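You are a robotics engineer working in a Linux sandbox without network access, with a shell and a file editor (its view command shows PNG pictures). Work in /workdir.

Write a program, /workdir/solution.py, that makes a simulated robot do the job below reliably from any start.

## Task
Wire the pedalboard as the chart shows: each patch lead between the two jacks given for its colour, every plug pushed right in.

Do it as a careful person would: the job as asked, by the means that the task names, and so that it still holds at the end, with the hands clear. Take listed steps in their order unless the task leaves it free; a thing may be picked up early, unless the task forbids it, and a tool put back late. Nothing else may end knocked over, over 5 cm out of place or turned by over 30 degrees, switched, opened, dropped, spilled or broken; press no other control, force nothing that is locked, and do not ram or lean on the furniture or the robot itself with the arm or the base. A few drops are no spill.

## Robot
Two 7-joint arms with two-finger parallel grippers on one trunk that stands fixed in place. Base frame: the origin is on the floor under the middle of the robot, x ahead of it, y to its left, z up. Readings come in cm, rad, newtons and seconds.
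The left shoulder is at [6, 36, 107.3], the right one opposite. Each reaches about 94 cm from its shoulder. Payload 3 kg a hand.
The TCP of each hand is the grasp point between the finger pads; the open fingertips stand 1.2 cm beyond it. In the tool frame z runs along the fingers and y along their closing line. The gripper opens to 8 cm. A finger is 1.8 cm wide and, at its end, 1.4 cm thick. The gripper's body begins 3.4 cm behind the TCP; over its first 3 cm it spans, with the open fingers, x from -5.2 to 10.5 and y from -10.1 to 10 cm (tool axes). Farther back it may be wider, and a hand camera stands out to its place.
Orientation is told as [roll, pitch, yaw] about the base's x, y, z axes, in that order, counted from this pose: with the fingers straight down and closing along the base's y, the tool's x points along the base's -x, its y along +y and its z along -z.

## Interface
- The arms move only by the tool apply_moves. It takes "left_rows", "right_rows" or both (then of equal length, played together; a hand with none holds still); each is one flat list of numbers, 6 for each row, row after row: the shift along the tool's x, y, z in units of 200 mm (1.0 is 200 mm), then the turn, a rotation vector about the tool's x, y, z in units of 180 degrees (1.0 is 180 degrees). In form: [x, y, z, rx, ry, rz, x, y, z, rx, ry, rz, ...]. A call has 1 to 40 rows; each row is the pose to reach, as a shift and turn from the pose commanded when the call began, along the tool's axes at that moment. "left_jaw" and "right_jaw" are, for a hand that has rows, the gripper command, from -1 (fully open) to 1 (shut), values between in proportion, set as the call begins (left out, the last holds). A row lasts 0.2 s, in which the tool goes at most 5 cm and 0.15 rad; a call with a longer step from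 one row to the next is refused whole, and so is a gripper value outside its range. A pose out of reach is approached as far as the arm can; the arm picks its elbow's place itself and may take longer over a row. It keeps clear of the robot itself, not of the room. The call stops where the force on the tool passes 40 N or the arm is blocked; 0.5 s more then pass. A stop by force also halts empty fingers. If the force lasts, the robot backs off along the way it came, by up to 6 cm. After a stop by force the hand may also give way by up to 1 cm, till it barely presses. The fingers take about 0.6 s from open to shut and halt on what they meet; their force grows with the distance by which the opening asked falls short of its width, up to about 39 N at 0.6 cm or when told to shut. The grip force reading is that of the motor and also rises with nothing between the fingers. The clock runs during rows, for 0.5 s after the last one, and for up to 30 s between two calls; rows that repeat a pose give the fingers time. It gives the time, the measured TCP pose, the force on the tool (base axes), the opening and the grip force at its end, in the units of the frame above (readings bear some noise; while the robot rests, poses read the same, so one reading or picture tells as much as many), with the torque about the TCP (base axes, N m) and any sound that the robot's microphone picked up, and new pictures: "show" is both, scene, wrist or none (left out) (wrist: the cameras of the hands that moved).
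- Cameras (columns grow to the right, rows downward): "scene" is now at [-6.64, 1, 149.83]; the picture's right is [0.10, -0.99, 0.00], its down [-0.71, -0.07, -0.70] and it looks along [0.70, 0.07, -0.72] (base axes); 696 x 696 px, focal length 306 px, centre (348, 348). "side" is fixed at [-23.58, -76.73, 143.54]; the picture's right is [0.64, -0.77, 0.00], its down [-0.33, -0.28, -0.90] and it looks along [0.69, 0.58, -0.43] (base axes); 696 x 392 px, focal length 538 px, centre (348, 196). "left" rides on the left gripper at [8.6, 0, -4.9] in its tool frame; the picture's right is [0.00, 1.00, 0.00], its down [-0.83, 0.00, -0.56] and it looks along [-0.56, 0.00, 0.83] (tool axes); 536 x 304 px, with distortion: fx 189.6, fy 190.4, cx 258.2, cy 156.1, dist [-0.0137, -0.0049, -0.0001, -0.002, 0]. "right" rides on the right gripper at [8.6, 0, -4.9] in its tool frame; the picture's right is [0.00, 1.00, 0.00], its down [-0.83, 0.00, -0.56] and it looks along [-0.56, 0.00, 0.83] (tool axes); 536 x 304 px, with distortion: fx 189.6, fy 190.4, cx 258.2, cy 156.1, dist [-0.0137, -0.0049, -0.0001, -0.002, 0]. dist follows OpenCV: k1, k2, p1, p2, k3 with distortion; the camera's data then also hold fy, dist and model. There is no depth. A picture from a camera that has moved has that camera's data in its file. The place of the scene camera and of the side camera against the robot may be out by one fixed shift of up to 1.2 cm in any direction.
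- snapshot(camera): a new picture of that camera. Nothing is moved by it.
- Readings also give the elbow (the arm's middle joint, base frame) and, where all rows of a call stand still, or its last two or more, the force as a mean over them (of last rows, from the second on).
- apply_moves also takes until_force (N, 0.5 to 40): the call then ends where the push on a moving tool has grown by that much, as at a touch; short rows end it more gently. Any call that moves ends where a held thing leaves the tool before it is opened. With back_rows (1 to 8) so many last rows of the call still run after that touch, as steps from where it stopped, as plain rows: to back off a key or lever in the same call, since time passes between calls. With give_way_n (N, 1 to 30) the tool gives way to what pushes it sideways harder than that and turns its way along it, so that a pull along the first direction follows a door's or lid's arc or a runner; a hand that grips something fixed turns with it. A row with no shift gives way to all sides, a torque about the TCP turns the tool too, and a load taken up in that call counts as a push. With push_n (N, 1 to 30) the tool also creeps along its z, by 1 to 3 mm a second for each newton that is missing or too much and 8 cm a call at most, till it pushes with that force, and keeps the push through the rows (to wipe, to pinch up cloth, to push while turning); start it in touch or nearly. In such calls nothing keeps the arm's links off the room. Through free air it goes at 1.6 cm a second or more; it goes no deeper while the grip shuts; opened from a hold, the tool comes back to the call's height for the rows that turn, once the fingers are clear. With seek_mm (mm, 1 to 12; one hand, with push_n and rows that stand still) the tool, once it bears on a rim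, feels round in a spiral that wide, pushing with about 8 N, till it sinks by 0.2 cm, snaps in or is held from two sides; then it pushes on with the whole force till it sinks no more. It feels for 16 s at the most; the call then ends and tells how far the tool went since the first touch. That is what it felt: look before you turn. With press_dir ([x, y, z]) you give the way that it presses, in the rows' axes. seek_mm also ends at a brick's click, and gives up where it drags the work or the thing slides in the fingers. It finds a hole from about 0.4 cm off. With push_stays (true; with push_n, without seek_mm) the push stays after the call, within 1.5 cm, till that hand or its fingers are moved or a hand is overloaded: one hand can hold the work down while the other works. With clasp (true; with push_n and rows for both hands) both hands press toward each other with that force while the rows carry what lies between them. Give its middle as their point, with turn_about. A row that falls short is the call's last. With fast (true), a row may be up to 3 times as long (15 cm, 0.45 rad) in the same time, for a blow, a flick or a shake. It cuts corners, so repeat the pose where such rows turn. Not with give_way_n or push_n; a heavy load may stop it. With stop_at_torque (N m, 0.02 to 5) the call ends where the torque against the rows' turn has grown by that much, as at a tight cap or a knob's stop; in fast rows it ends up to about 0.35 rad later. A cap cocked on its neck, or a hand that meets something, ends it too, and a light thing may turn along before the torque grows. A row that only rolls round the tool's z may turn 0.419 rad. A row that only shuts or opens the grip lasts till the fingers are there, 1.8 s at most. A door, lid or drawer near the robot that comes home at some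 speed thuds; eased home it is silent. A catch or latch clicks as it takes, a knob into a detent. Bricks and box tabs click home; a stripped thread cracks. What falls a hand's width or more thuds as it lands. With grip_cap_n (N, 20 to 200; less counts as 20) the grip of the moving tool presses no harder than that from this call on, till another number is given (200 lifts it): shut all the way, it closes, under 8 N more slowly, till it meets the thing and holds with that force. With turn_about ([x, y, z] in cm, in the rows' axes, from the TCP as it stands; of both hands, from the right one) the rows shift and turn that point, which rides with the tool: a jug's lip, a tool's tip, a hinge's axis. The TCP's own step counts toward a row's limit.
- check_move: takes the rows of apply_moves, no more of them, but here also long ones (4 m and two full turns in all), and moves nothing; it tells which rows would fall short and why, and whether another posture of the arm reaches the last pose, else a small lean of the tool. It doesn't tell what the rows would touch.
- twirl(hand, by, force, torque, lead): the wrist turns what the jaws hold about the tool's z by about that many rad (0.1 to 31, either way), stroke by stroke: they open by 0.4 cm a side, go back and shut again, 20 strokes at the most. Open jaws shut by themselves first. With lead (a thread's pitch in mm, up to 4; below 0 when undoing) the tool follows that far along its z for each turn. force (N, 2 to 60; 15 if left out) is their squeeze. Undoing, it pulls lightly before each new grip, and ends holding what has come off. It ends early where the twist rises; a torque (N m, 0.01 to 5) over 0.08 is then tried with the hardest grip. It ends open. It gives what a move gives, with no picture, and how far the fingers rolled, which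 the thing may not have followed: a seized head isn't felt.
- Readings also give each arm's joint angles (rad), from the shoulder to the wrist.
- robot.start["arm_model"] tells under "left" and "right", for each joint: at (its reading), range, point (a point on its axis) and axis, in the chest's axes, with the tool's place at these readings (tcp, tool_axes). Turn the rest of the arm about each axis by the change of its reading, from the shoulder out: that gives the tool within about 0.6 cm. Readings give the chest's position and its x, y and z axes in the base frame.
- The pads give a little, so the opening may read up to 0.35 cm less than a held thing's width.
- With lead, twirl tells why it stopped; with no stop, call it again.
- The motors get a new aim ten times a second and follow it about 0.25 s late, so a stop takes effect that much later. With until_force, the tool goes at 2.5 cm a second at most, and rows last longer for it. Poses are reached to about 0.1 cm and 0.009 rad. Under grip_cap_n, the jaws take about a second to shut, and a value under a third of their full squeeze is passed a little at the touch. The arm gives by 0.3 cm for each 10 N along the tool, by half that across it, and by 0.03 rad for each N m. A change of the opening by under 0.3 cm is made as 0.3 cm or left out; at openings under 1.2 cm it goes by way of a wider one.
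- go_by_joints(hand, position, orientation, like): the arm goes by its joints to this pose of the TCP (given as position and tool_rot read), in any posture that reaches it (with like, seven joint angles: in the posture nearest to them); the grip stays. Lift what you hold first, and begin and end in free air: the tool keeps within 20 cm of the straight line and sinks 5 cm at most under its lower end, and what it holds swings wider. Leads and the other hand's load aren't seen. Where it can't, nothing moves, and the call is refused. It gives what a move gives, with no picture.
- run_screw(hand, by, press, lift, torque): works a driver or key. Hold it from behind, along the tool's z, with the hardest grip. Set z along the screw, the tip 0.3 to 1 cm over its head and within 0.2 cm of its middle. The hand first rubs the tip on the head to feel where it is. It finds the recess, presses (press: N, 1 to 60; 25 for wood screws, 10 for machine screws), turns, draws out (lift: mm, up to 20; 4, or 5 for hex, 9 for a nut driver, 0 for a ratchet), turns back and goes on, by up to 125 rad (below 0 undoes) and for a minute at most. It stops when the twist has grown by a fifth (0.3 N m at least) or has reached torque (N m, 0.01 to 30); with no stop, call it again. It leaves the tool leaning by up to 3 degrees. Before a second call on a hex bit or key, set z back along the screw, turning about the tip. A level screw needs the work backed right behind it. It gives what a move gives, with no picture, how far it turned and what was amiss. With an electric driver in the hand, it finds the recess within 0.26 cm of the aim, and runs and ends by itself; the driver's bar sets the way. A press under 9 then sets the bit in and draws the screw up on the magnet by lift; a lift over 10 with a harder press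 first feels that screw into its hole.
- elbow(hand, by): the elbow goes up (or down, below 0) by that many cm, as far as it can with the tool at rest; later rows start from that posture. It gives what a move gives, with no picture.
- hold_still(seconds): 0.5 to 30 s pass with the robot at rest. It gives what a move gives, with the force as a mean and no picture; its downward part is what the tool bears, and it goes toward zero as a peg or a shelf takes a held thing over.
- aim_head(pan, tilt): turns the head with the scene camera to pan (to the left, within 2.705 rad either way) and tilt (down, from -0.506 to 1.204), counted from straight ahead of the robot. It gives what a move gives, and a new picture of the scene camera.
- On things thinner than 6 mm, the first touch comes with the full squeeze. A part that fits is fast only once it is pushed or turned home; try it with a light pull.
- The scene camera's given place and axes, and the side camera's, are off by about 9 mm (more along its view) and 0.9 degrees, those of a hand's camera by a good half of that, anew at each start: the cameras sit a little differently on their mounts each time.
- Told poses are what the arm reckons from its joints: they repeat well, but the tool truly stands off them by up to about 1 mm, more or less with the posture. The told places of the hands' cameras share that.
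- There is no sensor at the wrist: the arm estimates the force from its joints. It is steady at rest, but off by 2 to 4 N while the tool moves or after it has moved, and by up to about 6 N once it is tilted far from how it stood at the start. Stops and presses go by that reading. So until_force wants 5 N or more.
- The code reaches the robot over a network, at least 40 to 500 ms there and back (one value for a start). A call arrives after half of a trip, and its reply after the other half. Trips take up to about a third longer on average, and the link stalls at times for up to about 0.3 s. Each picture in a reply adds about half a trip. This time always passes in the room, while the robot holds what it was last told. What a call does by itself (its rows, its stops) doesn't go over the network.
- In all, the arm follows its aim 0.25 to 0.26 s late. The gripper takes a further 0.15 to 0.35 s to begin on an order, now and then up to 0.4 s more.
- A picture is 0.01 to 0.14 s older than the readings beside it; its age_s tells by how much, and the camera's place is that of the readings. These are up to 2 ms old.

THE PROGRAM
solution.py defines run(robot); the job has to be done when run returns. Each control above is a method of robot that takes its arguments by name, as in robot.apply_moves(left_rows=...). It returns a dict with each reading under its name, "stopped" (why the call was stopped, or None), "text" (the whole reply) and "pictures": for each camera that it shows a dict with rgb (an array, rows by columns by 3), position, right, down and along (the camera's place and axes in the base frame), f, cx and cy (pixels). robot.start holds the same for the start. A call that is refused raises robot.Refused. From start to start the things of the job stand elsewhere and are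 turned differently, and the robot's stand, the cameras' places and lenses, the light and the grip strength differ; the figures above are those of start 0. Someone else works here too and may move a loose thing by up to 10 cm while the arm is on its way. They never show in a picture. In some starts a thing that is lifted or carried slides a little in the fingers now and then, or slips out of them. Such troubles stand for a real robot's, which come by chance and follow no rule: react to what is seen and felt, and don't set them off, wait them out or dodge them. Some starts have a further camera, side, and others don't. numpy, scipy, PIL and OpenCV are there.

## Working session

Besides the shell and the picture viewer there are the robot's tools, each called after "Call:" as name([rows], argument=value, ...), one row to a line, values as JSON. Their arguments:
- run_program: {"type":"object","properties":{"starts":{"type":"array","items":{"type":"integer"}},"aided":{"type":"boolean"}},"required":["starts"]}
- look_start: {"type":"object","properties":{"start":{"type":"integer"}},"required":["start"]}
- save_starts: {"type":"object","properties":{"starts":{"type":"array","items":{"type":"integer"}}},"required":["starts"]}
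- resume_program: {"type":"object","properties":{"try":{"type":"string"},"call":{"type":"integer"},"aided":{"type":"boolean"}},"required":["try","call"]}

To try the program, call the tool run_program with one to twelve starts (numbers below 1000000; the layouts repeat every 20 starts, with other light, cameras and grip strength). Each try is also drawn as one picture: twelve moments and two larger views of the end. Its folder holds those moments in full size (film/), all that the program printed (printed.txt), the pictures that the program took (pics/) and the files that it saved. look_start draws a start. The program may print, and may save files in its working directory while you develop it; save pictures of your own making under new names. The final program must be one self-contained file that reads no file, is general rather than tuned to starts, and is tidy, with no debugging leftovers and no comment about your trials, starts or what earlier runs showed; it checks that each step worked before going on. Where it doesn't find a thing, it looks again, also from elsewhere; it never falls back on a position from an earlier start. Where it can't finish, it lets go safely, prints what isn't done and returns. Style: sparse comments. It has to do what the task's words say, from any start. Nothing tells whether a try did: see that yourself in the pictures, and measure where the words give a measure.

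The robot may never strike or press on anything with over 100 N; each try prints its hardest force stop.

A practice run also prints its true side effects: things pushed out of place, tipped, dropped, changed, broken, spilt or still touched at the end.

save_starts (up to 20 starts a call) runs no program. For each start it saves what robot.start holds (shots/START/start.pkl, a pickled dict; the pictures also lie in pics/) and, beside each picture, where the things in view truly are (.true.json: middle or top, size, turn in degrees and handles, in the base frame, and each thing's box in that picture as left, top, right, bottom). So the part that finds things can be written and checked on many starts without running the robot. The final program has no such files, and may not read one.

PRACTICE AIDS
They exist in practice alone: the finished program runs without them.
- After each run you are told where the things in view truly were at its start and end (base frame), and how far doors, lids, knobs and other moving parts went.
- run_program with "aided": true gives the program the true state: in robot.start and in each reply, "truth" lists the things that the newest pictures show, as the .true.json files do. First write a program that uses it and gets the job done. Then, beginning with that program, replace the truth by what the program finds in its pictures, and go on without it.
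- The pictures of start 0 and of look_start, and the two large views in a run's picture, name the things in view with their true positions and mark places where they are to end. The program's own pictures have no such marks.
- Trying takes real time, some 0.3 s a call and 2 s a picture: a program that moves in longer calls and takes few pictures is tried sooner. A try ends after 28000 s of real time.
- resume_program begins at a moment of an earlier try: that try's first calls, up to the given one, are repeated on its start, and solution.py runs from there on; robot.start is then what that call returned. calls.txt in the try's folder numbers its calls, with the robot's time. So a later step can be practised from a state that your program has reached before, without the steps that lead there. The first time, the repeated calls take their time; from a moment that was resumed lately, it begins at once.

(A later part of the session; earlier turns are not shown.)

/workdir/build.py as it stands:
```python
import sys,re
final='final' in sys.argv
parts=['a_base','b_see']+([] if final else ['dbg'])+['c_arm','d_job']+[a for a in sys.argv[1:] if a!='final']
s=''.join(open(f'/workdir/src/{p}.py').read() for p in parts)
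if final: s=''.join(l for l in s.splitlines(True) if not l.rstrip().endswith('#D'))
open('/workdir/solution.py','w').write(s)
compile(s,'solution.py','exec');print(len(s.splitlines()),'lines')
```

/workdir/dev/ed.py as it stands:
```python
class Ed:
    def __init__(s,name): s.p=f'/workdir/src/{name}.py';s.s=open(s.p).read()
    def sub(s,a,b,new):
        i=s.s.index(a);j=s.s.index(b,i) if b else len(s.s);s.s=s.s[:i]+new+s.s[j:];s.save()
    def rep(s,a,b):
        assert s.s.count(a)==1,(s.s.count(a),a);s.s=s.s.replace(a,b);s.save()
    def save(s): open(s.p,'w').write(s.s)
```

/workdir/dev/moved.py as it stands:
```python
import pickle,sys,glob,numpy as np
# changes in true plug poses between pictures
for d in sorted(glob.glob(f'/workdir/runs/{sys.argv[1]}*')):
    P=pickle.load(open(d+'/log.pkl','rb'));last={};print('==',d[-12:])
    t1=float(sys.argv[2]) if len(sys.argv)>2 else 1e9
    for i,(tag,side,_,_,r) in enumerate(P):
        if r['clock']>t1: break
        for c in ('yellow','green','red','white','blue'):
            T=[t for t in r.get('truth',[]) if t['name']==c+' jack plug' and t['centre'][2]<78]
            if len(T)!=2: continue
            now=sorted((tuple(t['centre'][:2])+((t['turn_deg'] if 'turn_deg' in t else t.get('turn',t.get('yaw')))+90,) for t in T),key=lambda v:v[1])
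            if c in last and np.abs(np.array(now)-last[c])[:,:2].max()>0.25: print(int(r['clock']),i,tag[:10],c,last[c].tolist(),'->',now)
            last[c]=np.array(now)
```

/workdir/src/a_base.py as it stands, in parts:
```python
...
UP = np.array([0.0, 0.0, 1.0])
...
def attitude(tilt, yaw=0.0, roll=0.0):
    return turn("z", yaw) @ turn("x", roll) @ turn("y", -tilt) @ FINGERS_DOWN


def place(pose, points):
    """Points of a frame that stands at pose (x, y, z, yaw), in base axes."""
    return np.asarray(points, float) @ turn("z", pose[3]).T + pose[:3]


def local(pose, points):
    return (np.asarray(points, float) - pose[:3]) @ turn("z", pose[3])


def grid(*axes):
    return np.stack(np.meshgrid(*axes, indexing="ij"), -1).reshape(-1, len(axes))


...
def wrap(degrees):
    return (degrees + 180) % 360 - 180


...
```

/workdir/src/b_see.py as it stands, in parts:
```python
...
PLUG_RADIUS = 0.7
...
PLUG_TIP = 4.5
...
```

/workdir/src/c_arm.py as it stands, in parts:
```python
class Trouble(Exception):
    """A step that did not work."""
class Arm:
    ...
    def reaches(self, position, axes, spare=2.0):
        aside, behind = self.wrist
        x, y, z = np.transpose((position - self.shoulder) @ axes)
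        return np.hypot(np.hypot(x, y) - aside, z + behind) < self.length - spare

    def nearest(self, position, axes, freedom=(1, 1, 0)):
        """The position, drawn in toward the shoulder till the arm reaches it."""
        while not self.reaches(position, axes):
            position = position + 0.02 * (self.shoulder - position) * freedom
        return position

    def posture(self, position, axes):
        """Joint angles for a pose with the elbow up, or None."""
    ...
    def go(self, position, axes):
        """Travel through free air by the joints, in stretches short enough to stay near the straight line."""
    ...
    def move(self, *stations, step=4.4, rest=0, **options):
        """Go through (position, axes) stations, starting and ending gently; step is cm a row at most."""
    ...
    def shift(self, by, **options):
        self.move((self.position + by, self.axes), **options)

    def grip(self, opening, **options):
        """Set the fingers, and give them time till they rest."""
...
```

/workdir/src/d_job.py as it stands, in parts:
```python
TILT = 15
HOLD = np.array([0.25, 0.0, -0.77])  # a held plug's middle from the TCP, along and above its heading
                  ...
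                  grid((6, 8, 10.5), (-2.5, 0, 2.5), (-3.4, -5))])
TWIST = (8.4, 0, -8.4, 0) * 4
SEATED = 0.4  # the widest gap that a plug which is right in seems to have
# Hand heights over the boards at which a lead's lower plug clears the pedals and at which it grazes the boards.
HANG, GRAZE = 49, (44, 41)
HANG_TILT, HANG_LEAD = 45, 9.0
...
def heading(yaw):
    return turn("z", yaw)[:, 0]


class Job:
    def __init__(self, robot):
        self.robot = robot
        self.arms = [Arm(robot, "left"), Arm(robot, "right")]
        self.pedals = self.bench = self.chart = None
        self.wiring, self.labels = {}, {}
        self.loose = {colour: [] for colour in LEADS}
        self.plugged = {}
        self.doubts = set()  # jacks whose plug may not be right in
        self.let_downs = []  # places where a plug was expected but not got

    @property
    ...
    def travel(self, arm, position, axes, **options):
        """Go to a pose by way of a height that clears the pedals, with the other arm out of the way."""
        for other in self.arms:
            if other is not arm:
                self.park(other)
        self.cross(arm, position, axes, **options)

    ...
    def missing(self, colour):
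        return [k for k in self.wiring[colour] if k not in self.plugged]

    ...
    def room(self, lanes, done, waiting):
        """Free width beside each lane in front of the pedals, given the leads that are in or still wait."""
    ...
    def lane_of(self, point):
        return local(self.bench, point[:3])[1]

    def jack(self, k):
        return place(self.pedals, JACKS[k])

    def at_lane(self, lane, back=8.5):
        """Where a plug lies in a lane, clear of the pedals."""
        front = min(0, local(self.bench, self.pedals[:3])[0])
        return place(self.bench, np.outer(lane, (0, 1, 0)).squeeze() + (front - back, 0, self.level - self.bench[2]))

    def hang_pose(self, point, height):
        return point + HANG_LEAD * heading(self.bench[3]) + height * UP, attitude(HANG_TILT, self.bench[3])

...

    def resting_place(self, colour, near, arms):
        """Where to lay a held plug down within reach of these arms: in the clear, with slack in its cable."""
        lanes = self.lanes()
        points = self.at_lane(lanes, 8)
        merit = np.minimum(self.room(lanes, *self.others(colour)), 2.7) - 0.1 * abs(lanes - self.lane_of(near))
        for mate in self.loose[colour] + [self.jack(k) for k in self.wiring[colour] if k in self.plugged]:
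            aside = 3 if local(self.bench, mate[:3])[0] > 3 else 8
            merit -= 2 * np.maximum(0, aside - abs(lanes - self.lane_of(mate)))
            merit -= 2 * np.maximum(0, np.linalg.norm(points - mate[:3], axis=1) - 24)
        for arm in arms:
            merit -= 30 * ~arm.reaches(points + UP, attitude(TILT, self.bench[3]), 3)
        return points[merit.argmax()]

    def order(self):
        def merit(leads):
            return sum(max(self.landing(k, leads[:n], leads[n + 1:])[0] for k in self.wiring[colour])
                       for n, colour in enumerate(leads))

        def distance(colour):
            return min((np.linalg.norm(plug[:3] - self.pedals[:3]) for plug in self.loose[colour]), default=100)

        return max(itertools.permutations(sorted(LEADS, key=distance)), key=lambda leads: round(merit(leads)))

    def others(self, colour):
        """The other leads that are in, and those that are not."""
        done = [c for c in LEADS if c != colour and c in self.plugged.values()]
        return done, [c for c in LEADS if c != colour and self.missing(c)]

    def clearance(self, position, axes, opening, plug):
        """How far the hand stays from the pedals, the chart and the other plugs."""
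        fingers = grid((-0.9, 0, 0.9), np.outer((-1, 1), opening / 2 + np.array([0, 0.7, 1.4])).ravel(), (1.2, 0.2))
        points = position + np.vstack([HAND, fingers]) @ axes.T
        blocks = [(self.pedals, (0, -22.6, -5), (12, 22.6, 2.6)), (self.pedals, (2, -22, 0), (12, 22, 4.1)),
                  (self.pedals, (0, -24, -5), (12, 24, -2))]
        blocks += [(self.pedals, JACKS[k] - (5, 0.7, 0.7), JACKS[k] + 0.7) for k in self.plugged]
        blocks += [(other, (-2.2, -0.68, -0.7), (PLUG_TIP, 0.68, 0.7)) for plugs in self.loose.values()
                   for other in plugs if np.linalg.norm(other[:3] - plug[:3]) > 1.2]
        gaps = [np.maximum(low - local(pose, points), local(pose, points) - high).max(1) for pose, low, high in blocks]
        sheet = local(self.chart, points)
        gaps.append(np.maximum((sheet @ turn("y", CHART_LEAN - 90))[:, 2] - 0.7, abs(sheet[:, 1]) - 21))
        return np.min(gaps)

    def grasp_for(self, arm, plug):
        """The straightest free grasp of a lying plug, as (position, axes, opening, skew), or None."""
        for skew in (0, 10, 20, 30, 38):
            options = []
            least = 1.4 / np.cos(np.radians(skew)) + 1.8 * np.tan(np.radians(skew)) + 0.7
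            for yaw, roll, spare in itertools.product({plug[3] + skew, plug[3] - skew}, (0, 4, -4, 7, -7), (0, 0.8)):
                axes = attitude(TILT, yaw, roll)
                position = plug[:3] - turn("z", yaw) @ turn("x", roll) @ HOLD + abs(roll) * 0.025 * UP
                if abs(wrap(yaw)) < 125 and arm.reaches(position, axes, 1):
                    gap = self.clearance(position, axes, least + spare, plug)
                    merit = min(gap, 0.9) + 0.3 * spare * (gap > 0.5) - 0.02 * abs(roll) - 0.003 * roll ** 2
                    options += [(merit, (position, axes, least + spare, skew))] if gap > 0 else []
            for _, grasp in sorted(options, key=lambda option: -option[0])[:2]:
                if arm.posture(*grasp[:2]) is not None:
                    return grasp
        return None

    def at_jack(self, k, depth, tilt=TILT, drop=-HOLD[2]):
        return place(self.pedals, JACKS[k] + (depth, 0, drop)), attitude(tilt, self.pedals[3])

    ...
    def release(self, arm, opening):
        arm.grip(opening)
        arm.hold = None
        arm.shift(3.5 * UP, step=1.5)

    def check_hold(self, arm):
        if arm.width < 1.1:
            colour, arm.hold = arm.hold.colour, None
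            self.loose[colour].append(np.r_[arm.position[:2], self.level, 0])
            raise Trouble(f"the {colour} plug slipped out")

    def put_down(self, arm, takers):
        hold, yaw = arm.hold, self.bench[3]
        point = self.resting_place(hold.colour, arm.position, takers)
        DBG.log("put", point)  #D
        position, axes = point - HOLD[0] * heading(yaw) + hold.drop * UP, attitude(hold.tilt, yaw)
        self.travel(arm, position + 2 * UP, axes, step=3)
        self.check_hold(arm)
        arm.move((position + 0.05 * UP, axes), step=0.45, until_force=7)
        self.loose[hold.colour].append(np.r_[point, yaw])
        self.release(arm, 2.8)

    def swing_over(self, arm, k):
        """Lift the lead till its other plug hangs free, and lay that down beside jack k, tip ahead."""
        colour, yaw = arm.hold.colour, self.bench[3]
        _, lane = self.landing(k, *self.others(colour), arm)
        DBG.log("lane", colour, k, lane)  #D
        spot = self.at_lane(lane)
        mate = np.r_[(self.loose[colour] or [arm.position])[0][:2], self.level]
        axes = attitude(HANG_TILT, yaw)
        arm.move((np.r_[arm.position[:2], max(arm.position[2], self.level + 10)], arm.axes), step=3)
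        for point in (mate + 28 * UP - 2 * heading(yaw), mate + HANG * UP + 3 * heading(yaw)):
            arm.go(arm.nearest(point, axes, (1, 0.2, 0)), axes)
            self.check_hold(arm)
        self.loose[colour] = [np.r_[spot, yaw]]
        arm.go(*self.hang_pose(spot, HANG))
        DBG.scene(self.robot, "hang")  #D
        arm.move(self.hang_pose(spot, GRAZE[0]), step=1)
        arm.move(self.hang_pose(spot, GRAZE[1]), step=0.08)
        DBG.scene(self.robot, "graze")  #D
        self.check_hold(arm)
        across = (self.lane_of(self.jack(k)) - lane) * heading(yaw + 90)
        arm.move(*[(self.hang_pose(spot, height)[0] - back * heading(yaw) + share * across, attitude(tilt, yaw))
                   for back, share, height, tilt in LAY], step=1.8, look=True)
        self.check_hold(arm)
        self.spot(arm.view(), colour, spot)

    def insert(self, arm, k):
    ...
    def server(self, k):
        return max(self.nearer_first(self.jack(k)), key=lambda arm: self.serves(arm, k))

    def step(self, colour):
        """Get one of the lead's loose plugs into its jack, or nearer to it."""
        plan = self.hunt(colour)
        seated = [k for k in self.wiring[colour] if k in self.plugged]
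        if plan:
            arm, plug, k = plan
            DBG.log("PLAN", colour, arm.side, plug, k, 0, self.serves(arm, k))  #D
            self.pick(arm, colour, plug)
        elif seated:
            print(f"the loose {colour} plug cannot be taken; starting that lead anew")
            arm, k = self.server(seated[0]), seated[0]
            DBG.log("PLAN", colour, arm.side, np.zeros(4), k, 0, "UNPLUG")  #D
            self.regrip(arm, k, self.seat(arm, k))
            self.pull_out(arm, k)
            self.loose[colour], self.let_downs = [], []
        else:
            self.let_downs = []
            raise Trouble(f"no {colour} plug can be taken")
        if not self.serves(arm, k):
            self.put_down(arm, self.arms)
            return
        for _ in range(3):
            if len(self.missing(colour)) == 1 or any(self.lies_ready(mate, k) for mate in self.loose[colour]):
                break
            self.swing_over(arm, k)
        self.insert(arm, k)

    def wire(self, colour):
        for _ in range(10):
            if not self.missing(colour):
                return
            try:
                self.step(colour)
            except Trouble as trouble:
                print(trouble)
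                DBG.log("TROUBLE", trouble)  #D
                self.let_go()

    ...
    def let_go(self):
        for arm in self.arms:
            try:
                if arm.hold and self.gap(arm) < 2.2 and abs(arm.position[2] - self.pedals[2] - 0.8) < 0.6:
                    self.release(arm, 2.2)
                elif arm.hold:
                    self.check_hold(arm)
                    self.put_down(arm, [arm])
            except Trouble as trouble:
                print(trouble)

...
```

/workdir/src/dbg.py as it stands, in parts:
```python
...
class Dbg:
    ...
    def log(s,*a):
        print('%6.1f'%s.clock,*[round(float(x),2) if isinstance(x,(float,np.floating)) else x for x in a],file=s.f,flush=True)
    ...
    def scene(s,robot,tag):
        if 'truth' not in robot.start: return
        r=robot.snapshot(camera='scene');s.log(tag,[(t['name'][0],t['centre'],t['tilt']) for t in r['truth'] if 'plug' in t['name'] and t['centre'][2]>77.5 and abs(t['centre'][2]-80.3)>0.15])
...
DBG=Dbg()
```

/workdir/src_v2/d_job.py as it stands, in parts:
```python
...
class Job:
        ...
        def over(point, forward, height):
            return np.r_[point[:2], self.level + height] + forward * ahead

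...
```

```bash
cd /workdir; PYTHONPATH=dev python3 - <<'E'
from ed import Ed
e=Ed('d_job')
e.rep("HANG, GRAZE = 49, (44, 41)","HANG, GRAZE = 49, (43.5, 41)")
e.sub('    def at_lane(','    def hang_pose','''    def at_lane(self, lane, back=8.5):
        """Where a plug lies in a lane, this far before the pedals."""
        front = min(0, local(self.bench, self.pedals[:3])[0])
        return place(self.bench, np.stack(np.broadcast_arrays(front - back, lane, self.level - self.bench[2]), -1))

''')
e.sub('    def resting_place(','    def order','''    def resting_place(self, arm, taker):
        """The nearest clear place for the held plug where the taker can grasp it and its cable stays slack."""
        colour, (depth, lane, _) = arm.hold.colour, local(self.bench, arm.position)
        backs, lanes = grid(8 - np.arange(max(8 + depth, 1)), self.lanes()).T
        points, axes = self.at_lane(lanes, backs), attitude(TILT, self.bench[3])
        merit = np.minimum(self.room(lanes, *self.others(colour)), 2.7)
        merit -= 0.15 * np.linalg.norm((points - arm.position)[:, :2], axis=1)
        merit -= 30 * ~(arm.reaches(points + UP, axes) & taker.reaches(points + UP, axes, 3.5))
        for mate in self.loose[colour]:
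            aside = np.sign(lane - self.lane_of(mate)) * (lanes - self.lane_of(mate))
            merit -= 2 * np.maximum(0, (3 if local(self.bench, mate[:3])[0] > 3 else 8) - aside)
            merit -= 2 * np.maximum(0, np.linalg.norm(points - mate[:3], axis=1) - 24)
        for k in set(self.wiring[colour]) & set(self.plugged):
            merit -= 2 * np.maximum(0, abs(np.linalg.norm(points - self.jack(k), axis=1) - 18) - 6)
        points = points[np.argsort(-merit)]
        return next((p for p in points if self.clearance(p - HOLD[2] * UP, axes, 2.1) > 0.1), points[0])

''')
e.rep("def clearance(self, position, axes, opening, plug):","def clearance(self, position, axes, opening, plug=None):")
e.rep('''        blocks += [(other, (-2.2, -0.68, -0.7), (PLUG_TIP, 0.68, 0.7)) for plugs in self.loose.values()
                   for other in plugs if np.linalg.norm(other[:3] - plug[:3]) > 1.2]''','''        blocks += [(other, (-2.2, -0.68, -0.7), (PLUG_TIP, 0.68, 0.7)) for plugs in self.loose.values()
                   for other in plugs if plug is None or np.linalg.norm(other[:3] - plug[:3]) > 1.2]''')
e.sub('    def grasp_for(','    def at_jack','''    def grasp_for(self, arm, plug):
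        """The straightest free grasp of a lying plug, as (position, axes, opening, skew), or None."""
        options = []
        for skew, roll, spare in itertools.product(SKEWS, ROLLS, (0, 0.8)):
            yaw, slant = plug[3] + skew, np.radians(abs(skew))
            opening = 2 * PLUG_RADIUS / np.cos(slant) + 1.8 * np.tan(slant) + 0.7 + spare
            axes = attitude(TILT, yaw, roll)
            position = plug[:3] - axes @ attitude(TILT).T @ HOLD + abs(roll) * 0.025 * UP
            if abs(wrap(yaw)) < 125 and arm.reaches(position, axes, 1):
                gap = self.clearance(position, axes, opening, plug)
                merit = min(gap, 0.7) + 0.3 * spare * (gap > 0.5) - (skew / 45) ** 2 - abs(roll / 8.5) ** 3
                options += [(merit, (position, axes, opening, abs(skew)))] if gap > 0 else []
        best = (grasp for _, grasp in sorted(options, key=lambda option: -option[0])[:6])
        return next((grasp for grasp in best if arm.posture(*grasp[:2]) is not None), None)

''')
e.rep("TWIST = (","SKEWS, ROLLS = (0, 10, -10, 20, -20, 30, -30, 38, -38), (0, 4, -4, 7, -7)\nTWIST = (")
e.sub('    def put_down(','    def swing_over','''    def put_down(self, arm, taker):
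        """Lay the held plug down; one that was just picked up stays low, so that its cable can't flip over."""
        hold, yaw = arm.hold, self.bench[3]
        point = self.resting_place(arm, taker)
        DBG.log("put", point)  #D
        position, axes = point - HOLD[0] * heading(yaw) + hold.drop * UP, attitude(hold.tilt, yaw)
        if arm.position[2] < self.level + 2 and abs(self.lane_of(arm.position)) > 30:
            corner = position + (self.lane_of(arm.position) - self.lane_of(position)) * heading(yaw + 90)
            arm.move((arm.position + 2 * UP, arm.axes), (corner + 2 * UP, arm.axes), (position + 2 * UP, axes), step=1)
        else:
            self.travel(arm, position + 2 * UP, axes, step=3)
        self.check_hold(arm)
        arm.move((position + 0.05 * UP, axes), step=0.45, until_force=7)
        self.loose[hold.colour].append(np.r_[point, yaw])
        arm.grip(2.4)
        arm.shift(1.4 * UP, step=0.7)
        self.release(arm, 8)

''')
e.sub('        for point in (mate + 28 * UP','        DBG.scene(self.robot, "hang")','''        aloft = self.hang_pose(spot, HANG)[0] - 4 * heading(yaw)
        drawn_back = aloft + (self.lane_of(mate) - lane) * heading(yaw + 90)
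        for point in (mate + 28 * UP - 3 * heading(yaw), drawn_back):
            arm.go(arm.nearest(point, axes, (1, 0.2, 0)), axes)
            self.check_hold(arm)
        self.loose[colour] = [np.r_[spot, yaw]]
        arm.go(aloft, axes)
''')
e.rep("        arm.move(self.hang_pose(spot, GRAZE[0]), step=1)\n","        arm.move((aloft - (HANG - GRAZE[0] - 0.5) * UP, axes), self.hang_pose(spot, GRAZE[0]), step=0.7)\n")
e.rep("self.put_down(arm, self.arms)","self.put_down(arm, self.server(k))")
e.rep("self.put_down(arm, [arm])","self.put_down(arm, arm)")
e.rep('''            self.let_downs = []
            raise Trouble(f"no {colour} plug can be taken")''','''            self.let_downs = []
            return False''')
e.rep('''            self.put_down(arm, self.server(k))
            return
''','''            self.put_down(arm, self.server(k))
            return True
''')
e.rep('''        self.insert(arm, k)

''','''        self.insert(arm, k)
        return True

''')
e.rep('"""Get one of the lead\'s loose plugs into its jack, or nearer to it."""','"""Get one of the lead\'s loose plugs into its jack, or nearer to it; False if none can be taken."""')
e.sub('    def wire(','            except Trouble','''    def wire(self, colour):
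        for _ in range(10):
            try:
                if not self.missing(colour) or not self.step(colour):
                    return
''')
E
python3 build.py; cat > dev/land.py <<'E'
import sys,re,glob,numpy as np,ast
def nums(s): return [float(x) for x in re.findall(r'-?\d+\.?\d*(?:e-?\d+)?',s)]
for d in sorted(glob.glob(f'/workdir/runs/{sys.argv[1]}*')):
    cur=None;out=[]
    for l in open(d+'/log.txt'):
        w=l.split()
        if w[1] in('survey','track'): ped=np.array(nums(l[l.index('['):l.index(']')]))
        if w[1]=='lane': col=w[2];lane=float(w[4]);cur=col[0]
        if w[1] in('hang','graze'):
            T=[t for t in ast.literal_eval(l[l.index('['):]) if t[0]==col[0] and t[1][2]<100]
            if T: B=np.array(T[0][1]);cur+=f' {w[1][0]}({B[0]-ped[0]:.0f},{B[1]-ped[1]-lane:.0f},t{T[0][2]})'
        if w[1]=='spot' and cur:
            n=nums(l[l.index('['):].replace('float64',''))
            out.append(cur+(f' >({n[1]-ped[0]:.0f},{n[2]-ped[1]-lane:.0f},{n[4]:.0f})' if n else ' NONE'));cur=None
    print(d.split('start')[1],' | '.join(out))
E
cat > dev/sumry.py <<'E'
import sys,re,glob,numpy as np
def nums(s): return [float(x) for x in re.findall(r'-?\d+\.?\d*(?:e-?\d+)?',s)]
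for d in sorted(glob.glob(f'/workdir/runs/{sys.argv[1]}*')):
    print('==',d.split('/')[-1]);cur='';ped=None
    def flush():
        global cur
        if cur: print(cur)
        cur=''
    for l in open(d+'/log.txt'):
        w=l.split()
        if w[1]=='survey': ped=np.array(nums(l[l.index('['):l.index(']')]))
        if w[1]=='track': ped2=np.array(nums(l[l.index('['):l.index(']')]));cur+=' ped%s'%np.round(ped2-ped,1)[[0,1,3]].tolist() if np.abs(ped2-ped).max()>0.45 else '';ped=ped2
        if w[1]=='PLAN':
            flush();p=nums(l[l.index('['):l.index(']')]);rest=l[l.index(']')+1:].split()
            cur=f'{float(w[0]):4.0f} {w[2][0]}{w[3][0]}{rest[0]} ({p[0]-ped[0]:.0f},{p[1]-ped[1]:.0f},{p[3]:.0f})'+(' UNPLUG' if rest[2]=='UNPLUG' else '')
        if w[1]=='fit': sk=w[w.index('skew')+1]
        if w[1]=='lane': cur+=' H'
        if w[1]=='put': p=nums(l[l.index('['):]);cur+=f' put({p[0]-ped[0]:.0f},{p[1]-ped[1]:.0f})'
        if 'inhand' in l:
            h=nums(l[l.index('inhand'):]) 
            if 'close_on<pick' in l: cur+=f' s{sk}'
            elif 'close_on<regrip' in l: cur+=' REGRIP'
            elif ' insert' in l: cur+=f' h({h[0]:.1f},{h[2]:.1f},{h[3]:.0f})'
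        if w[1]=='push': mf=0;n=0;last=float(w[3])
        if w[1]=='twist': 
            q=nums(l[l.index('['):]);mf=max(mf,-q[3]);last=q[0];n+=1
        if w[1]=='IN': cur+=f' n{n} F{mf:.0f} e{last:.1f}'+('' if w[4]=='True' else ' NOSNAP')
        if w[1]=='seat?' and (float(w[4])>0.25 or float(w[5])<0.45): cur+=f' seat{w[2]}:{w[4]}/{w[5]}'
        if w[1]=='TROUBLE': cur+=' TROUBLE '+' '.join(w[2:10]);flush()
    flush()
E
```

```text
1279 lines
```

Call:
run_program(starts=[3,16,9,2], aided=true)

```text
start 3: the program ran to its end; ended at 926 s after 429 calls; force stops 0; side effects: none; picture: runs/028_start3/film.png
truly, at the start (base frame, cm): red patch lead middle [61.7, -12.5, 76.2]; red jack plug middle [73.7, -10.8, 76.6], turned -90.0 degrees; red jack plug middle [73.7, -14.2, 76.6], turned -90.0 degrees; yellow patch lead middle [61.7, 1.9, 76.2]; yellow jack plug middle [73.7, 3.6, 76.6], turned -90.0 degrees; yellow jack plug middle [73.7, 0.2, 76.6], turned -90.0 degrees; blue patch lead middle [61.7, -26.9, 76.2]; blue jack plug middle [73.7, -25.2, 76.6], turned -90.0 degrees; blue jack plug middle [73.7, -28.6, 76.6], turned -90.0 degrees; green patch lead middle [61.7, -5.3, 76.2]; green jack plug middle [73.7, -3.6, 76.6], turned -90.0 degrees; green jack plug middle [73.7, -7.0, 76.6], turned -90.0 degrees; white patch lead middle [61.7, -19.7, 76.2]; white jack plug middle [73.7, -18.0, 76.6], turned -90.0 degrees; white jack plug middle [73.7, -21.4, 76.6], turned -90.0 degrees; pedalboard middle [72.8, 33.0, 80.1], turned -90.0 degrees
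truly, at the end (base frame, cm): red patch lead middle [59.0, 44.8, 78.6]; red jack plug middle [68.1, 35.1, 80.3], turned -91.0 degrees; red jack plug middle [68.4, 54.1, 80.3], turned -90.0 degrees; yellow patch lead middle [56.9, 48.5, 78.2]; yellow jack plug middle [68.2, 50.5, 80.3], turned -91.0 degrees; yellow jack plug middle [68.1, 44.6, 80.3], turned -91.0 degrees; blue patch lead middle [59.7, 28.6, 79.2]; blue jack plug middle [68.1, 41.0, 80.3], turned -93.0 degrees; blue jack plug middle [67.8, 16.1, 80.3], turned -91.0 degrees; green patch lead middle [57.3, 19.3, 78.3]; green jack plug middle [67.8, 25.6, 80.3], turned -90.0 degrees; green jack plug middle [67.6, 12.5, 80.3], turned -91.0 degrees; white patch lead middle [56.4, 26.9, 77.5]; white jack plug middle [67.9, 31.5, 80.3], turned -91.0 degrees; white jack plug middle [67.9, 22.0, 80.3], turned -91.0 degrees; wiring board middle [67.5, 33.2, 75.4], turned -90.0 degrees
All five leads are plugged in.

start 16: the program ran to its end; ended at 948 s after 473 calls; force stops 0; side effects: none; picture: runs/028_start16/film.png
truly, at the start (base frame, cm): red patch lead middle [71.7, -22.5, 76.2]; red jack plug middle [83.7, -20.8, 76.6], turned -90.0 degrees; red jack plug middle [83.7, -24.2, 76.6], turned -90.0 degrees; yellow patch lead middle [71.7, -8.1, 76.2]; yellow jack plug middle [83.7, -6.4, 76.6], turned -90.0 degrees; yellow jack plug middle [83.7, -9.8, 76.6], turned -90.0 degrees; blue patch lead middle [71.7, -36.9, 76.2]; blue jack plug middle [83.7, -35.2, 76.6], turned -90.0 degrees; blue jack plug middle [83.7, -38.6, 76.6], turned -90.0 degrees; green patch lead middle [71.7, -15.3, 76.2]; green jack plug middle [83.7, -13.6, 76.6], turned -90.0 degrees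; green jack plug middle [83.7, -17.0, 76.6], turned -90.0 degrees; white patch lead middle [71.7, -29.7, 76.2]; white jack plug middle [83.7, -28.0, 76.6], turned -90.0 degrees; white jack plug middle [83.7, -31.4, 76.6], turned -90.0 degrees; red electric guitar middle [31.0, 77.1, 164.1], turned 0.0 degrees
truly, at the end (base frame, cm): red patch lead middle [67.5, 34.1, 79.0]; red jack plug middle [77.1, 24.9, 80.3], turned -90.0 degrees; red jack plug middle [77.1, 43.8, 80.3], turned -89.0 degrees; yellow patch lead middle [65.9, 37.7, 77.8]; yellow jack plug middle [77.1, 40.2, 80.3], turned -90.0 degrees; yellow jack plug middle [77.1, 34.4, 80.3], turned -90.0 degrees; blue patch lead middle [68.2, 18.3, 79.1]; blue jack plug middle [77.2, 5.9, 80.3], turned -90.0 degrees; blue jack plug middle [77.0, 30.7, 80.3], turned -90.0 degrees; green patch lead middle [66.9, 8.9, 78.0]; green jack plug middle [77.1, 15.3, 80.3], turned -90.0 degrees; green jack plug middle [77.1, 2.3, 80.3], turned -90.0 degrees; white patch lead middle [83.8, -1.5, 81.8]; white jack plug middle [88.9, -10.2, 76.1], turned 26.0 degrees; white jack plug middle [87.6, -11.9, 76.7], turned 14.0 degrees
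the white plug is not where it was
the white plug is not where it was
something lies beside the white plug
Not done: the white lead(s).

start 9: the program ran to its end; ended at 849 s after 414 calls; force stops 0; side effects: none; picture: runs/028_start9/film.png
truly, at the start (base frame, cm): red patch lead middle [71.7, -7.5, 76.2]; red jack plug middle [83.7, -5.8, 76.6], turned -90.0 degrees; red jack plug middle [83.7, -9.3, 76.6], turned -90.0 degrees; yellow patch lead middle [71.7, 6.8, 76.2]; yellow jack plug middle [83.8, 8.6, 76.6], turned -90.0 degrees; yellow jack plug middle [83.8, 5.1, 76.6], turned -90.0 degrees; blue patch lead middle [71.7, -22.0, 76.2]; blue jack plug middle [83.7, -20.2, 76.6], turned -90.0 degrees; blue jack plug middle [83.7, -23.7, 76.6], turned -90.0 degrees; green patch lead middle [71.7, -0.3, 76.2]; green jack plug middle [83.7, 1.4, 76.6], turned -90.0 degrees; green jack plug middle [83.7, -2.1, 76.6], turned -90.0 degrees; white patch lead middle [71.7, -14.7, 76.2]; white jack plug middle [83.7, -13.0, 76.6], turned -90.0 degrees; white jack plug middle [83.7, -16.5, 76.6], turned -90.0 degrees; lead board middle [75.3, -7.5, 75.4], turned -90.0 degrees
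truly, at the end (base frame, cm): red patch lead middle [67.6, 49.1, 79.0]; red jack plug middle [77.2, 39.8, 80.3], turned -90.0 degrees; red jack plug middle [77.2, 58.8, 80.3], turned -89.0 degrees; yellow patch lead middle [66.0, 53.4, 78.2]; yellow jack plug middle [77.2, 55.2, 80.3], turned -90.0 degrees; yellow jack plug middle [77.3, 49.3, 80.3], turned -90.0 degrees; blue patch lead middle [68.1, 33.1, 79.5]; blue jack plug middle [77.3, 20.8, 80.3], turned -90.0 degrees; blue jack plug middle [77.2, 45.7, 80.3], turned -89.0 degrees; green patch lead middle [67.1, 23.8, 77.9]; green jack plug middle [77.4, 17.2, 80.3], turned -90.0 degrees; green jack plug middle [77.2, 30.3, 80.3], turned -89.0 degrees; white patch lead middle [65.8, 31.5, 77.4]; white jack plug middle [77.3, 36.2, 80.3], turned -90.0 degrees; white jack plug middle [77.3, 26.7, 80.3], turned -90.0 degrees
All five leads are plugged in.

start 2: the program ran to its end; ended at 887 s after 448 calls; force stops 0; side effects: none; picture: runs/028_start2/film.png
truly, at the start (base frame, cm): red patch lead middle [66.7, -17.5, 76.2]; red jack plug middle [78.7, -15.8, 76.6], turned -90.0 degrees; red jack plug middle [78.7, -19.2, 76.6], turned -90.0 degrees; yellow patch lead middle [66.7, -3.1, 76.2]; yellow jack plug middle [78.7, -1.4, 76.6], turned -90.0 degrees; yellow jack plug middle [78.7, -4.8, 76.6], turned -90.0 degrees; blue patch lead middle [66.7, -31.9, 76.2]; blue jack plug middle [78.7, -30.2, 76.6], turned -90.0 degrees; blue jack plug middle [78.7, -33.6, 76.6], turned -90.0 degrees; green patch lead middle [66.7, -10.3, 76.2]; green jack plug middle [78.7, -8.6, 76.6], turned -90.0 degrees; green jack plug middle [78.7, -12.0, 76.6], turned -90.0 degrees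; white patch lead middle [66.7, -24.7, 76.2]; white jack plug middle [78.7, -23.0, 76.6], turned -90.0 degrees; white jack plug middle [78.7, -26.4, 76.6], turned -90.0 degrees; wiring board middle [71.5, 28.0, 75.4], turned -90.0 degrees
truly, at the end (base frame, cm): red patch lead middle [63.0, 39.4, 78.6]; red jack plug middle [72.3, 29.9, 80.3], turned -90.0 degrees; red jack plug middle [72.3, 48.8, 80.3], turned -89.0 degrees; yellow patch lead middle [61.0, 43.4, 78.1]; yellow jack plug middle [72.3, 45.2, 80.3], turned -90.0 degrees; yellow jack plug middle [72.3, 39.4, 80.3], turned -90.0 degrees; blue patch lead middle [64.2, 23.1, 79.5]; blue jack plug middle [72.2, 35.7, 80.3], turned -95.0 degrees; blue jack plug middle [72.4, 10.9, 80.3], turned -90.0 degrees; green patch lead middle [61.9, 13.9, 78.4]; green jack plug middle [72.4, 20.3, 80.3], turned -90.0 degrees; green jack plug middle [72.4, 7.3, 80.3], turned -90.0 degrees; white patch lead middle [61.6, 21.4, 77.7]; white jack plug middle [72.3, 16.8, 80.3], turned -90.0 degrees; white jack plug middle [72.2, 26.2, 80.3], turned -89.0 degrees
the white plug did not go into its jack
All five leads are plugged in.
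```

```bash
cd /workdir; python3 dev/sumry.py 028; python3 dev/land.py 028; python3 dev/moved.py 028 | cut -c1-140
```

```text
== 028_start16
  54 yr2 (6,-33,0) s0 put(-5,-33)
  91 yl2 (-5,-33,3) s0 H h(1.2,-1.2,90) n3 F6 e0.1
 160 yl1 (-11,-1,-78) s0 h(1.3,-0.9,90) n5 F12 e0.3
 223 rr4 (6,-44,0) s0 put(-5,-33)
 264 rl4 (-5,-32,21) s0 H h(1.2,-0.8,90) n3 F7 e0.2
 334 rl0 (-6,-9,-36) s30 h(1.4,-1.0,91) n4 F10 e0.1
 392 wr7 (5,-51,0) s0 put(-8,-37)
 434 wl5 (-8,-37,0) TROUBLE the white plug is not where it was
 443 wl5 (-8,-37,0) TROUBLE the white plug is not where it was
 452 wr7 (-1,-53,-12) s0 put(-8,-37)
 499 wl5 (-8,-37,0) TROUBLE something lies beside the white plug
 536 gr9 (5,-40,0) s0 H h(1.2,-0.9,90) n6 F8 e0.3
 625 gl6 (-11,-30,-81) s0 h(1.3,-0.8,90) n6 F10 e0.2
 693 br8 (5,-58,0) s0 H h(1.3,-0.8,91) n4 F11 e0.1
 776 bl3 (-6,-32,-42) s10 h(1.2,-1.0,90) n3 F6 e0.1
== 028_start2
  58 yl2 (6,-33,0) s0 H h(1.3,-0.9,93) n4 F8 e0.2
 128 yl1 (-7,0,-51) s30 h(1.4,-0.8,90) n3 F6 e-0.0
 179 rr4 (6,-44,0) s0 put(3,-33)
 215 rl4 (3,-33,18) s0 H h(1.3,-0.7,96) n9 F9 e0.5
 304 rl0 (-7,-8,-33) s20 h(1.3,-0.8,90) n4 F10 e0.4
 360 wr7 (6,-51,0) s0 put(-6,-45)
 395 wl5 (-6,-45,12) s0 H h(1.3,-0.7,97) TROUBLE the white plug did not go into its
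 put(-8,-3)
 471 wl5 (-9,-12,-33) s0 H h(1.2,-0.8,90) n3 F7 e0.0
 539 wl7 (-8,-14,-60) s30 h(1.2,-0.8,90) n3 F6 e0.3
 591 gr9 (5,-40,0) s0 H h(1.2,-0.8,94) n7 F11 e0.5
 680 gl6 (-7,-34,-51) s0 h(1.2,-0.8,90) n4 F9 e0.3
 734 br8 (5,-62,0) s0 H h(1.2,-0.8,90) n6 F12 e0.4
 819 bl3 (-12,-34,-72) s0 h(1.1,-0.7,90) n7 F9 e0.6
== 028_start3
  60 yl2 (6,-33,0) s0 H h(1.3,-0.8,90) n8 F13 e0.7
 150 yl1 (-6,0,-48) s30 h(1.5,-0.9,90) n9 F13 e0.7
 222 rl4 (5,-44,0) s0 H h(1.3,-0.8,90) n4 F7 e0.3
 301 rl0 (-7,-8,-39) s30 h(1.3,-0.9,94) n13 F14 e1.1 NOSNAP ped[0.3, 0.1, -0.7] REGRIP
 413 wr7 (5,-51,0) s0 put(0,-48)
 452 wl5 (0,-48,3) s0 H h(1.3,-0.8,90) n4 F7 e0.2
 531 wl7 (-8,-13,-42) s10 h(1.3,-0.9,90) n4 F8 e0.3
 588 gr9 (5,-40,0) s0 H h(1.2,-0.8,90) n6 F9 e0.6
 676 gl6 (-11,-33,-69) s0 h(1.3,-0.8,90) n3 F6 e0.0
 730 br8 (5,-62,0) s0 H h(1.2,-0.8,90) n4 F9 e0.5
 816 bl3 (-9,-32,-60) s0 h(1.3,-0.8,92) n10 F16 e0.8 NOSNAP seat3:0.4/0.77 REGRIP
== 028_start9
  57 yl2 (6,-33,0) s0 H h(1.4,-0.9,90) n3 F10 e0.0
 128 yl1 (-6,-1,-48) s30 h(1.5,-0.8,89) n7 F10 e0.1
 196 rr4 (6,-44,3) s0 put(-3,-44)
 233 rl4 (-3,-44,-3) s10 H h(1.3,-0.8,90) n8 F14 e0.4
 320 rl0 (-8,-9,-39) s20 h(1.4,-0.8,90) n3 F8 e0.0
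 373 wr7 (5,-51,0) s0 put(-3,-45)
 412 wl5 (-3,-45,15) s0 H h(1.3,-0.8,90) n5 F10 e0.3
 490 wl7 (-10,-12,-39) s10 h(1.3,-0.8,91) n4 F12 e0.2
 540 gl9 (5,-37,0) s0 H h(1.3,-1.0,90) n8 F14 e0.5
 626 gl6 (-12,-33,-42) s0 h(1.3,-0.8,90) n4 F10 e0.2
 684 br8 (5,-58,0) s0 put(-6,-49)
 723 bl8 (-6,-49,30) s0 H h(1.3,-0.7,90) n4 F11 e0.1
 795 bl3 (-6,-32,-39) s10 h(1.2,-0.8,90) n2 F3 e0.1
16 y h(-15,-5,t12) g(-6,-2,t6) >(-10,-1,-39) | r h(-24,-3,t27) g(-3,-1,t12) >(-7,-0,-6) | g h(-22,1,t21) g(-7,1,t8) >(-10,1,-33) | b h(-15,-4,t11) g(-3,-0,t11) >(-6,1,-18)
2 y h(-0,3,t19) g(-3,0,t14) >(-7,0,-21) | r h(-11,2,t6) g(-3,0,t10) >(-7,1,-3) | w h(-10,1,t2) g(-5,-1,t7) >(-9,0,-6) | w h(-12,-8,t13) g(-4,-0,t16) >(-7,0,-27) | g h(2,3,t24) g(-3,-1,t16) >(-7,-0,-24) | b h(-4,2,t11) g(-7,-1,t3) >(-11,-0,-45)
3 y h(2,4,t24) g(-2,0,t16) >(-6,1,-18) | r h(-12,0,t4) g(-4,-0,t9) >(-8,1,-12) | w h(-16,0,t10) g(-5,-1,t11) >(-9,-0,-6) | g h(-22,3,t20) g(-7,0,t6) >(-11,1,-33) | b h(-2,8,t23) g(-5,0,t10) >(-8,1,-30)
9 y h(-0,6,t22) g(-2,-0,t15) >(-6,-0,-18) | r h(-15,-3,t11) g(-4,-1,t8) >(-8,-0,-6) | w h(-14,0,t6) g(-6,-0,t4) >(-10,0,-6) | g h(-20,5,t18) g(-8,-1,t5) >(-12,0,-18) | b h(-4,-3,t10) g(-3,-0,t13) >(-7,1,-12)
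== /028_start16
91 16 table_view yellow [[83.7, -9.9, 0.0], [83.8, -6.4, 0.0]] -> [(73.3, -9.9, 4.0), (79.0, -7.2, -4.0)]
263 32 table_view red [[83.7, -24.2, 0.0], [83.7, -20.7, 0.0]] -> [(78.5, -23.4, -7.0), (73.1, -9.0, 21.0)]
434 48 table_view white [[83.8, -31.4, 0.0], [83.8, -28.0, 0.0]] -> [(77.4, -30.2, -10.0), (69.6, -12.0, 47.0)]
499 55 table_view white [[77.3, -30.2, -9.0], [69.6, -12.0, 47.0]] -> [(69.4, -15.9, -17.0), (69.7, -14.1, -14.0)]
569 65 swing_over white [[69.4, -16.0, -17.0], [69.7, -14.1, -15.0]] -> [(87.6, -11.9, 105.0), (88.9, -10.1, 116.0)]
== s/028_start2
215 29 table_view red [[78.8, -19.2, 0.0], [78.8, -15.8, 0.0]] -> [(78.6, -19.3, -16.0), (76.0, -4.8, 18.0)]
395 45 table_view white [[78.8, -26.4, 0.0], [78.8, -23.0, 0.0]] -> [(73.5, -25.5, 5.0), (67.0, -16.3, 14.0)]
471 51 table_view white [[73.5, -25.5, 5.0], [67.1, -16.3, 15.0]] -> [(64.2, 15.3, -34.0), (65.4, 24.7, -5.0)]
== s/028_start3
452 44 table_view white [[73.7, -21.4, 0.0], [73.8, -18.0, 0.0]] -> [(72.2, -21.3, -2.0), (68.9, -14.6, 1.0)]
== s/028_start9
232 29 table_view red [[83.7, -9.3, 0.0], [83.7, -5.8, 0.0]] -> [(78.9, -8.6, 6.0), (75.3, -6.0, -4.0)]
244 31 close_on<p red [[78.9, -8.6, 6.0], [75.3, -6.0, -4.0]] -> [(78.8, -8.2, 9.0), (75.4, -6.1, -14.0)]
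412 45 table_view white [[83.7, -16.5, 0.0], [83.7, -13.1, 0.0]] -> [(80.6, -16.0, -1.0), (75.1, -6.0, 16.0)]
723 74 table_view blue [[83.7, -23.7, 0.0], [83.8, -20.3, 0.0]] -> [(80.1, -23.1, 6.0), (72.1, -10.6, 30.0)]
```

```bash
cd /workdir; ls; wc -l src/*.py solution.py; ls runs | tail -20
```

```text
__pycache__
build.py
dev
pics
runs
shots
solution.py
src
src_v1
src_v2
start0
v
   125 src/a_base.py
   263 src/b_see.py
   145 src/c_arm.py
   717 src/d_job.py
    29 src/dbg.py
     9 src/x1.py
    36 src/x2.py
    15 src/x3.py
  1279 solution.py
  2618 total
023_start11
023_start16
023_start17
023_start18
023_start19
023_start2
023_start3
023_start4
023_start8
023_start9
024_start3
025_start16
025_start3
026_start16
026_start3
027_start16
028_start16
028_start2
028_start3
028_start9
```

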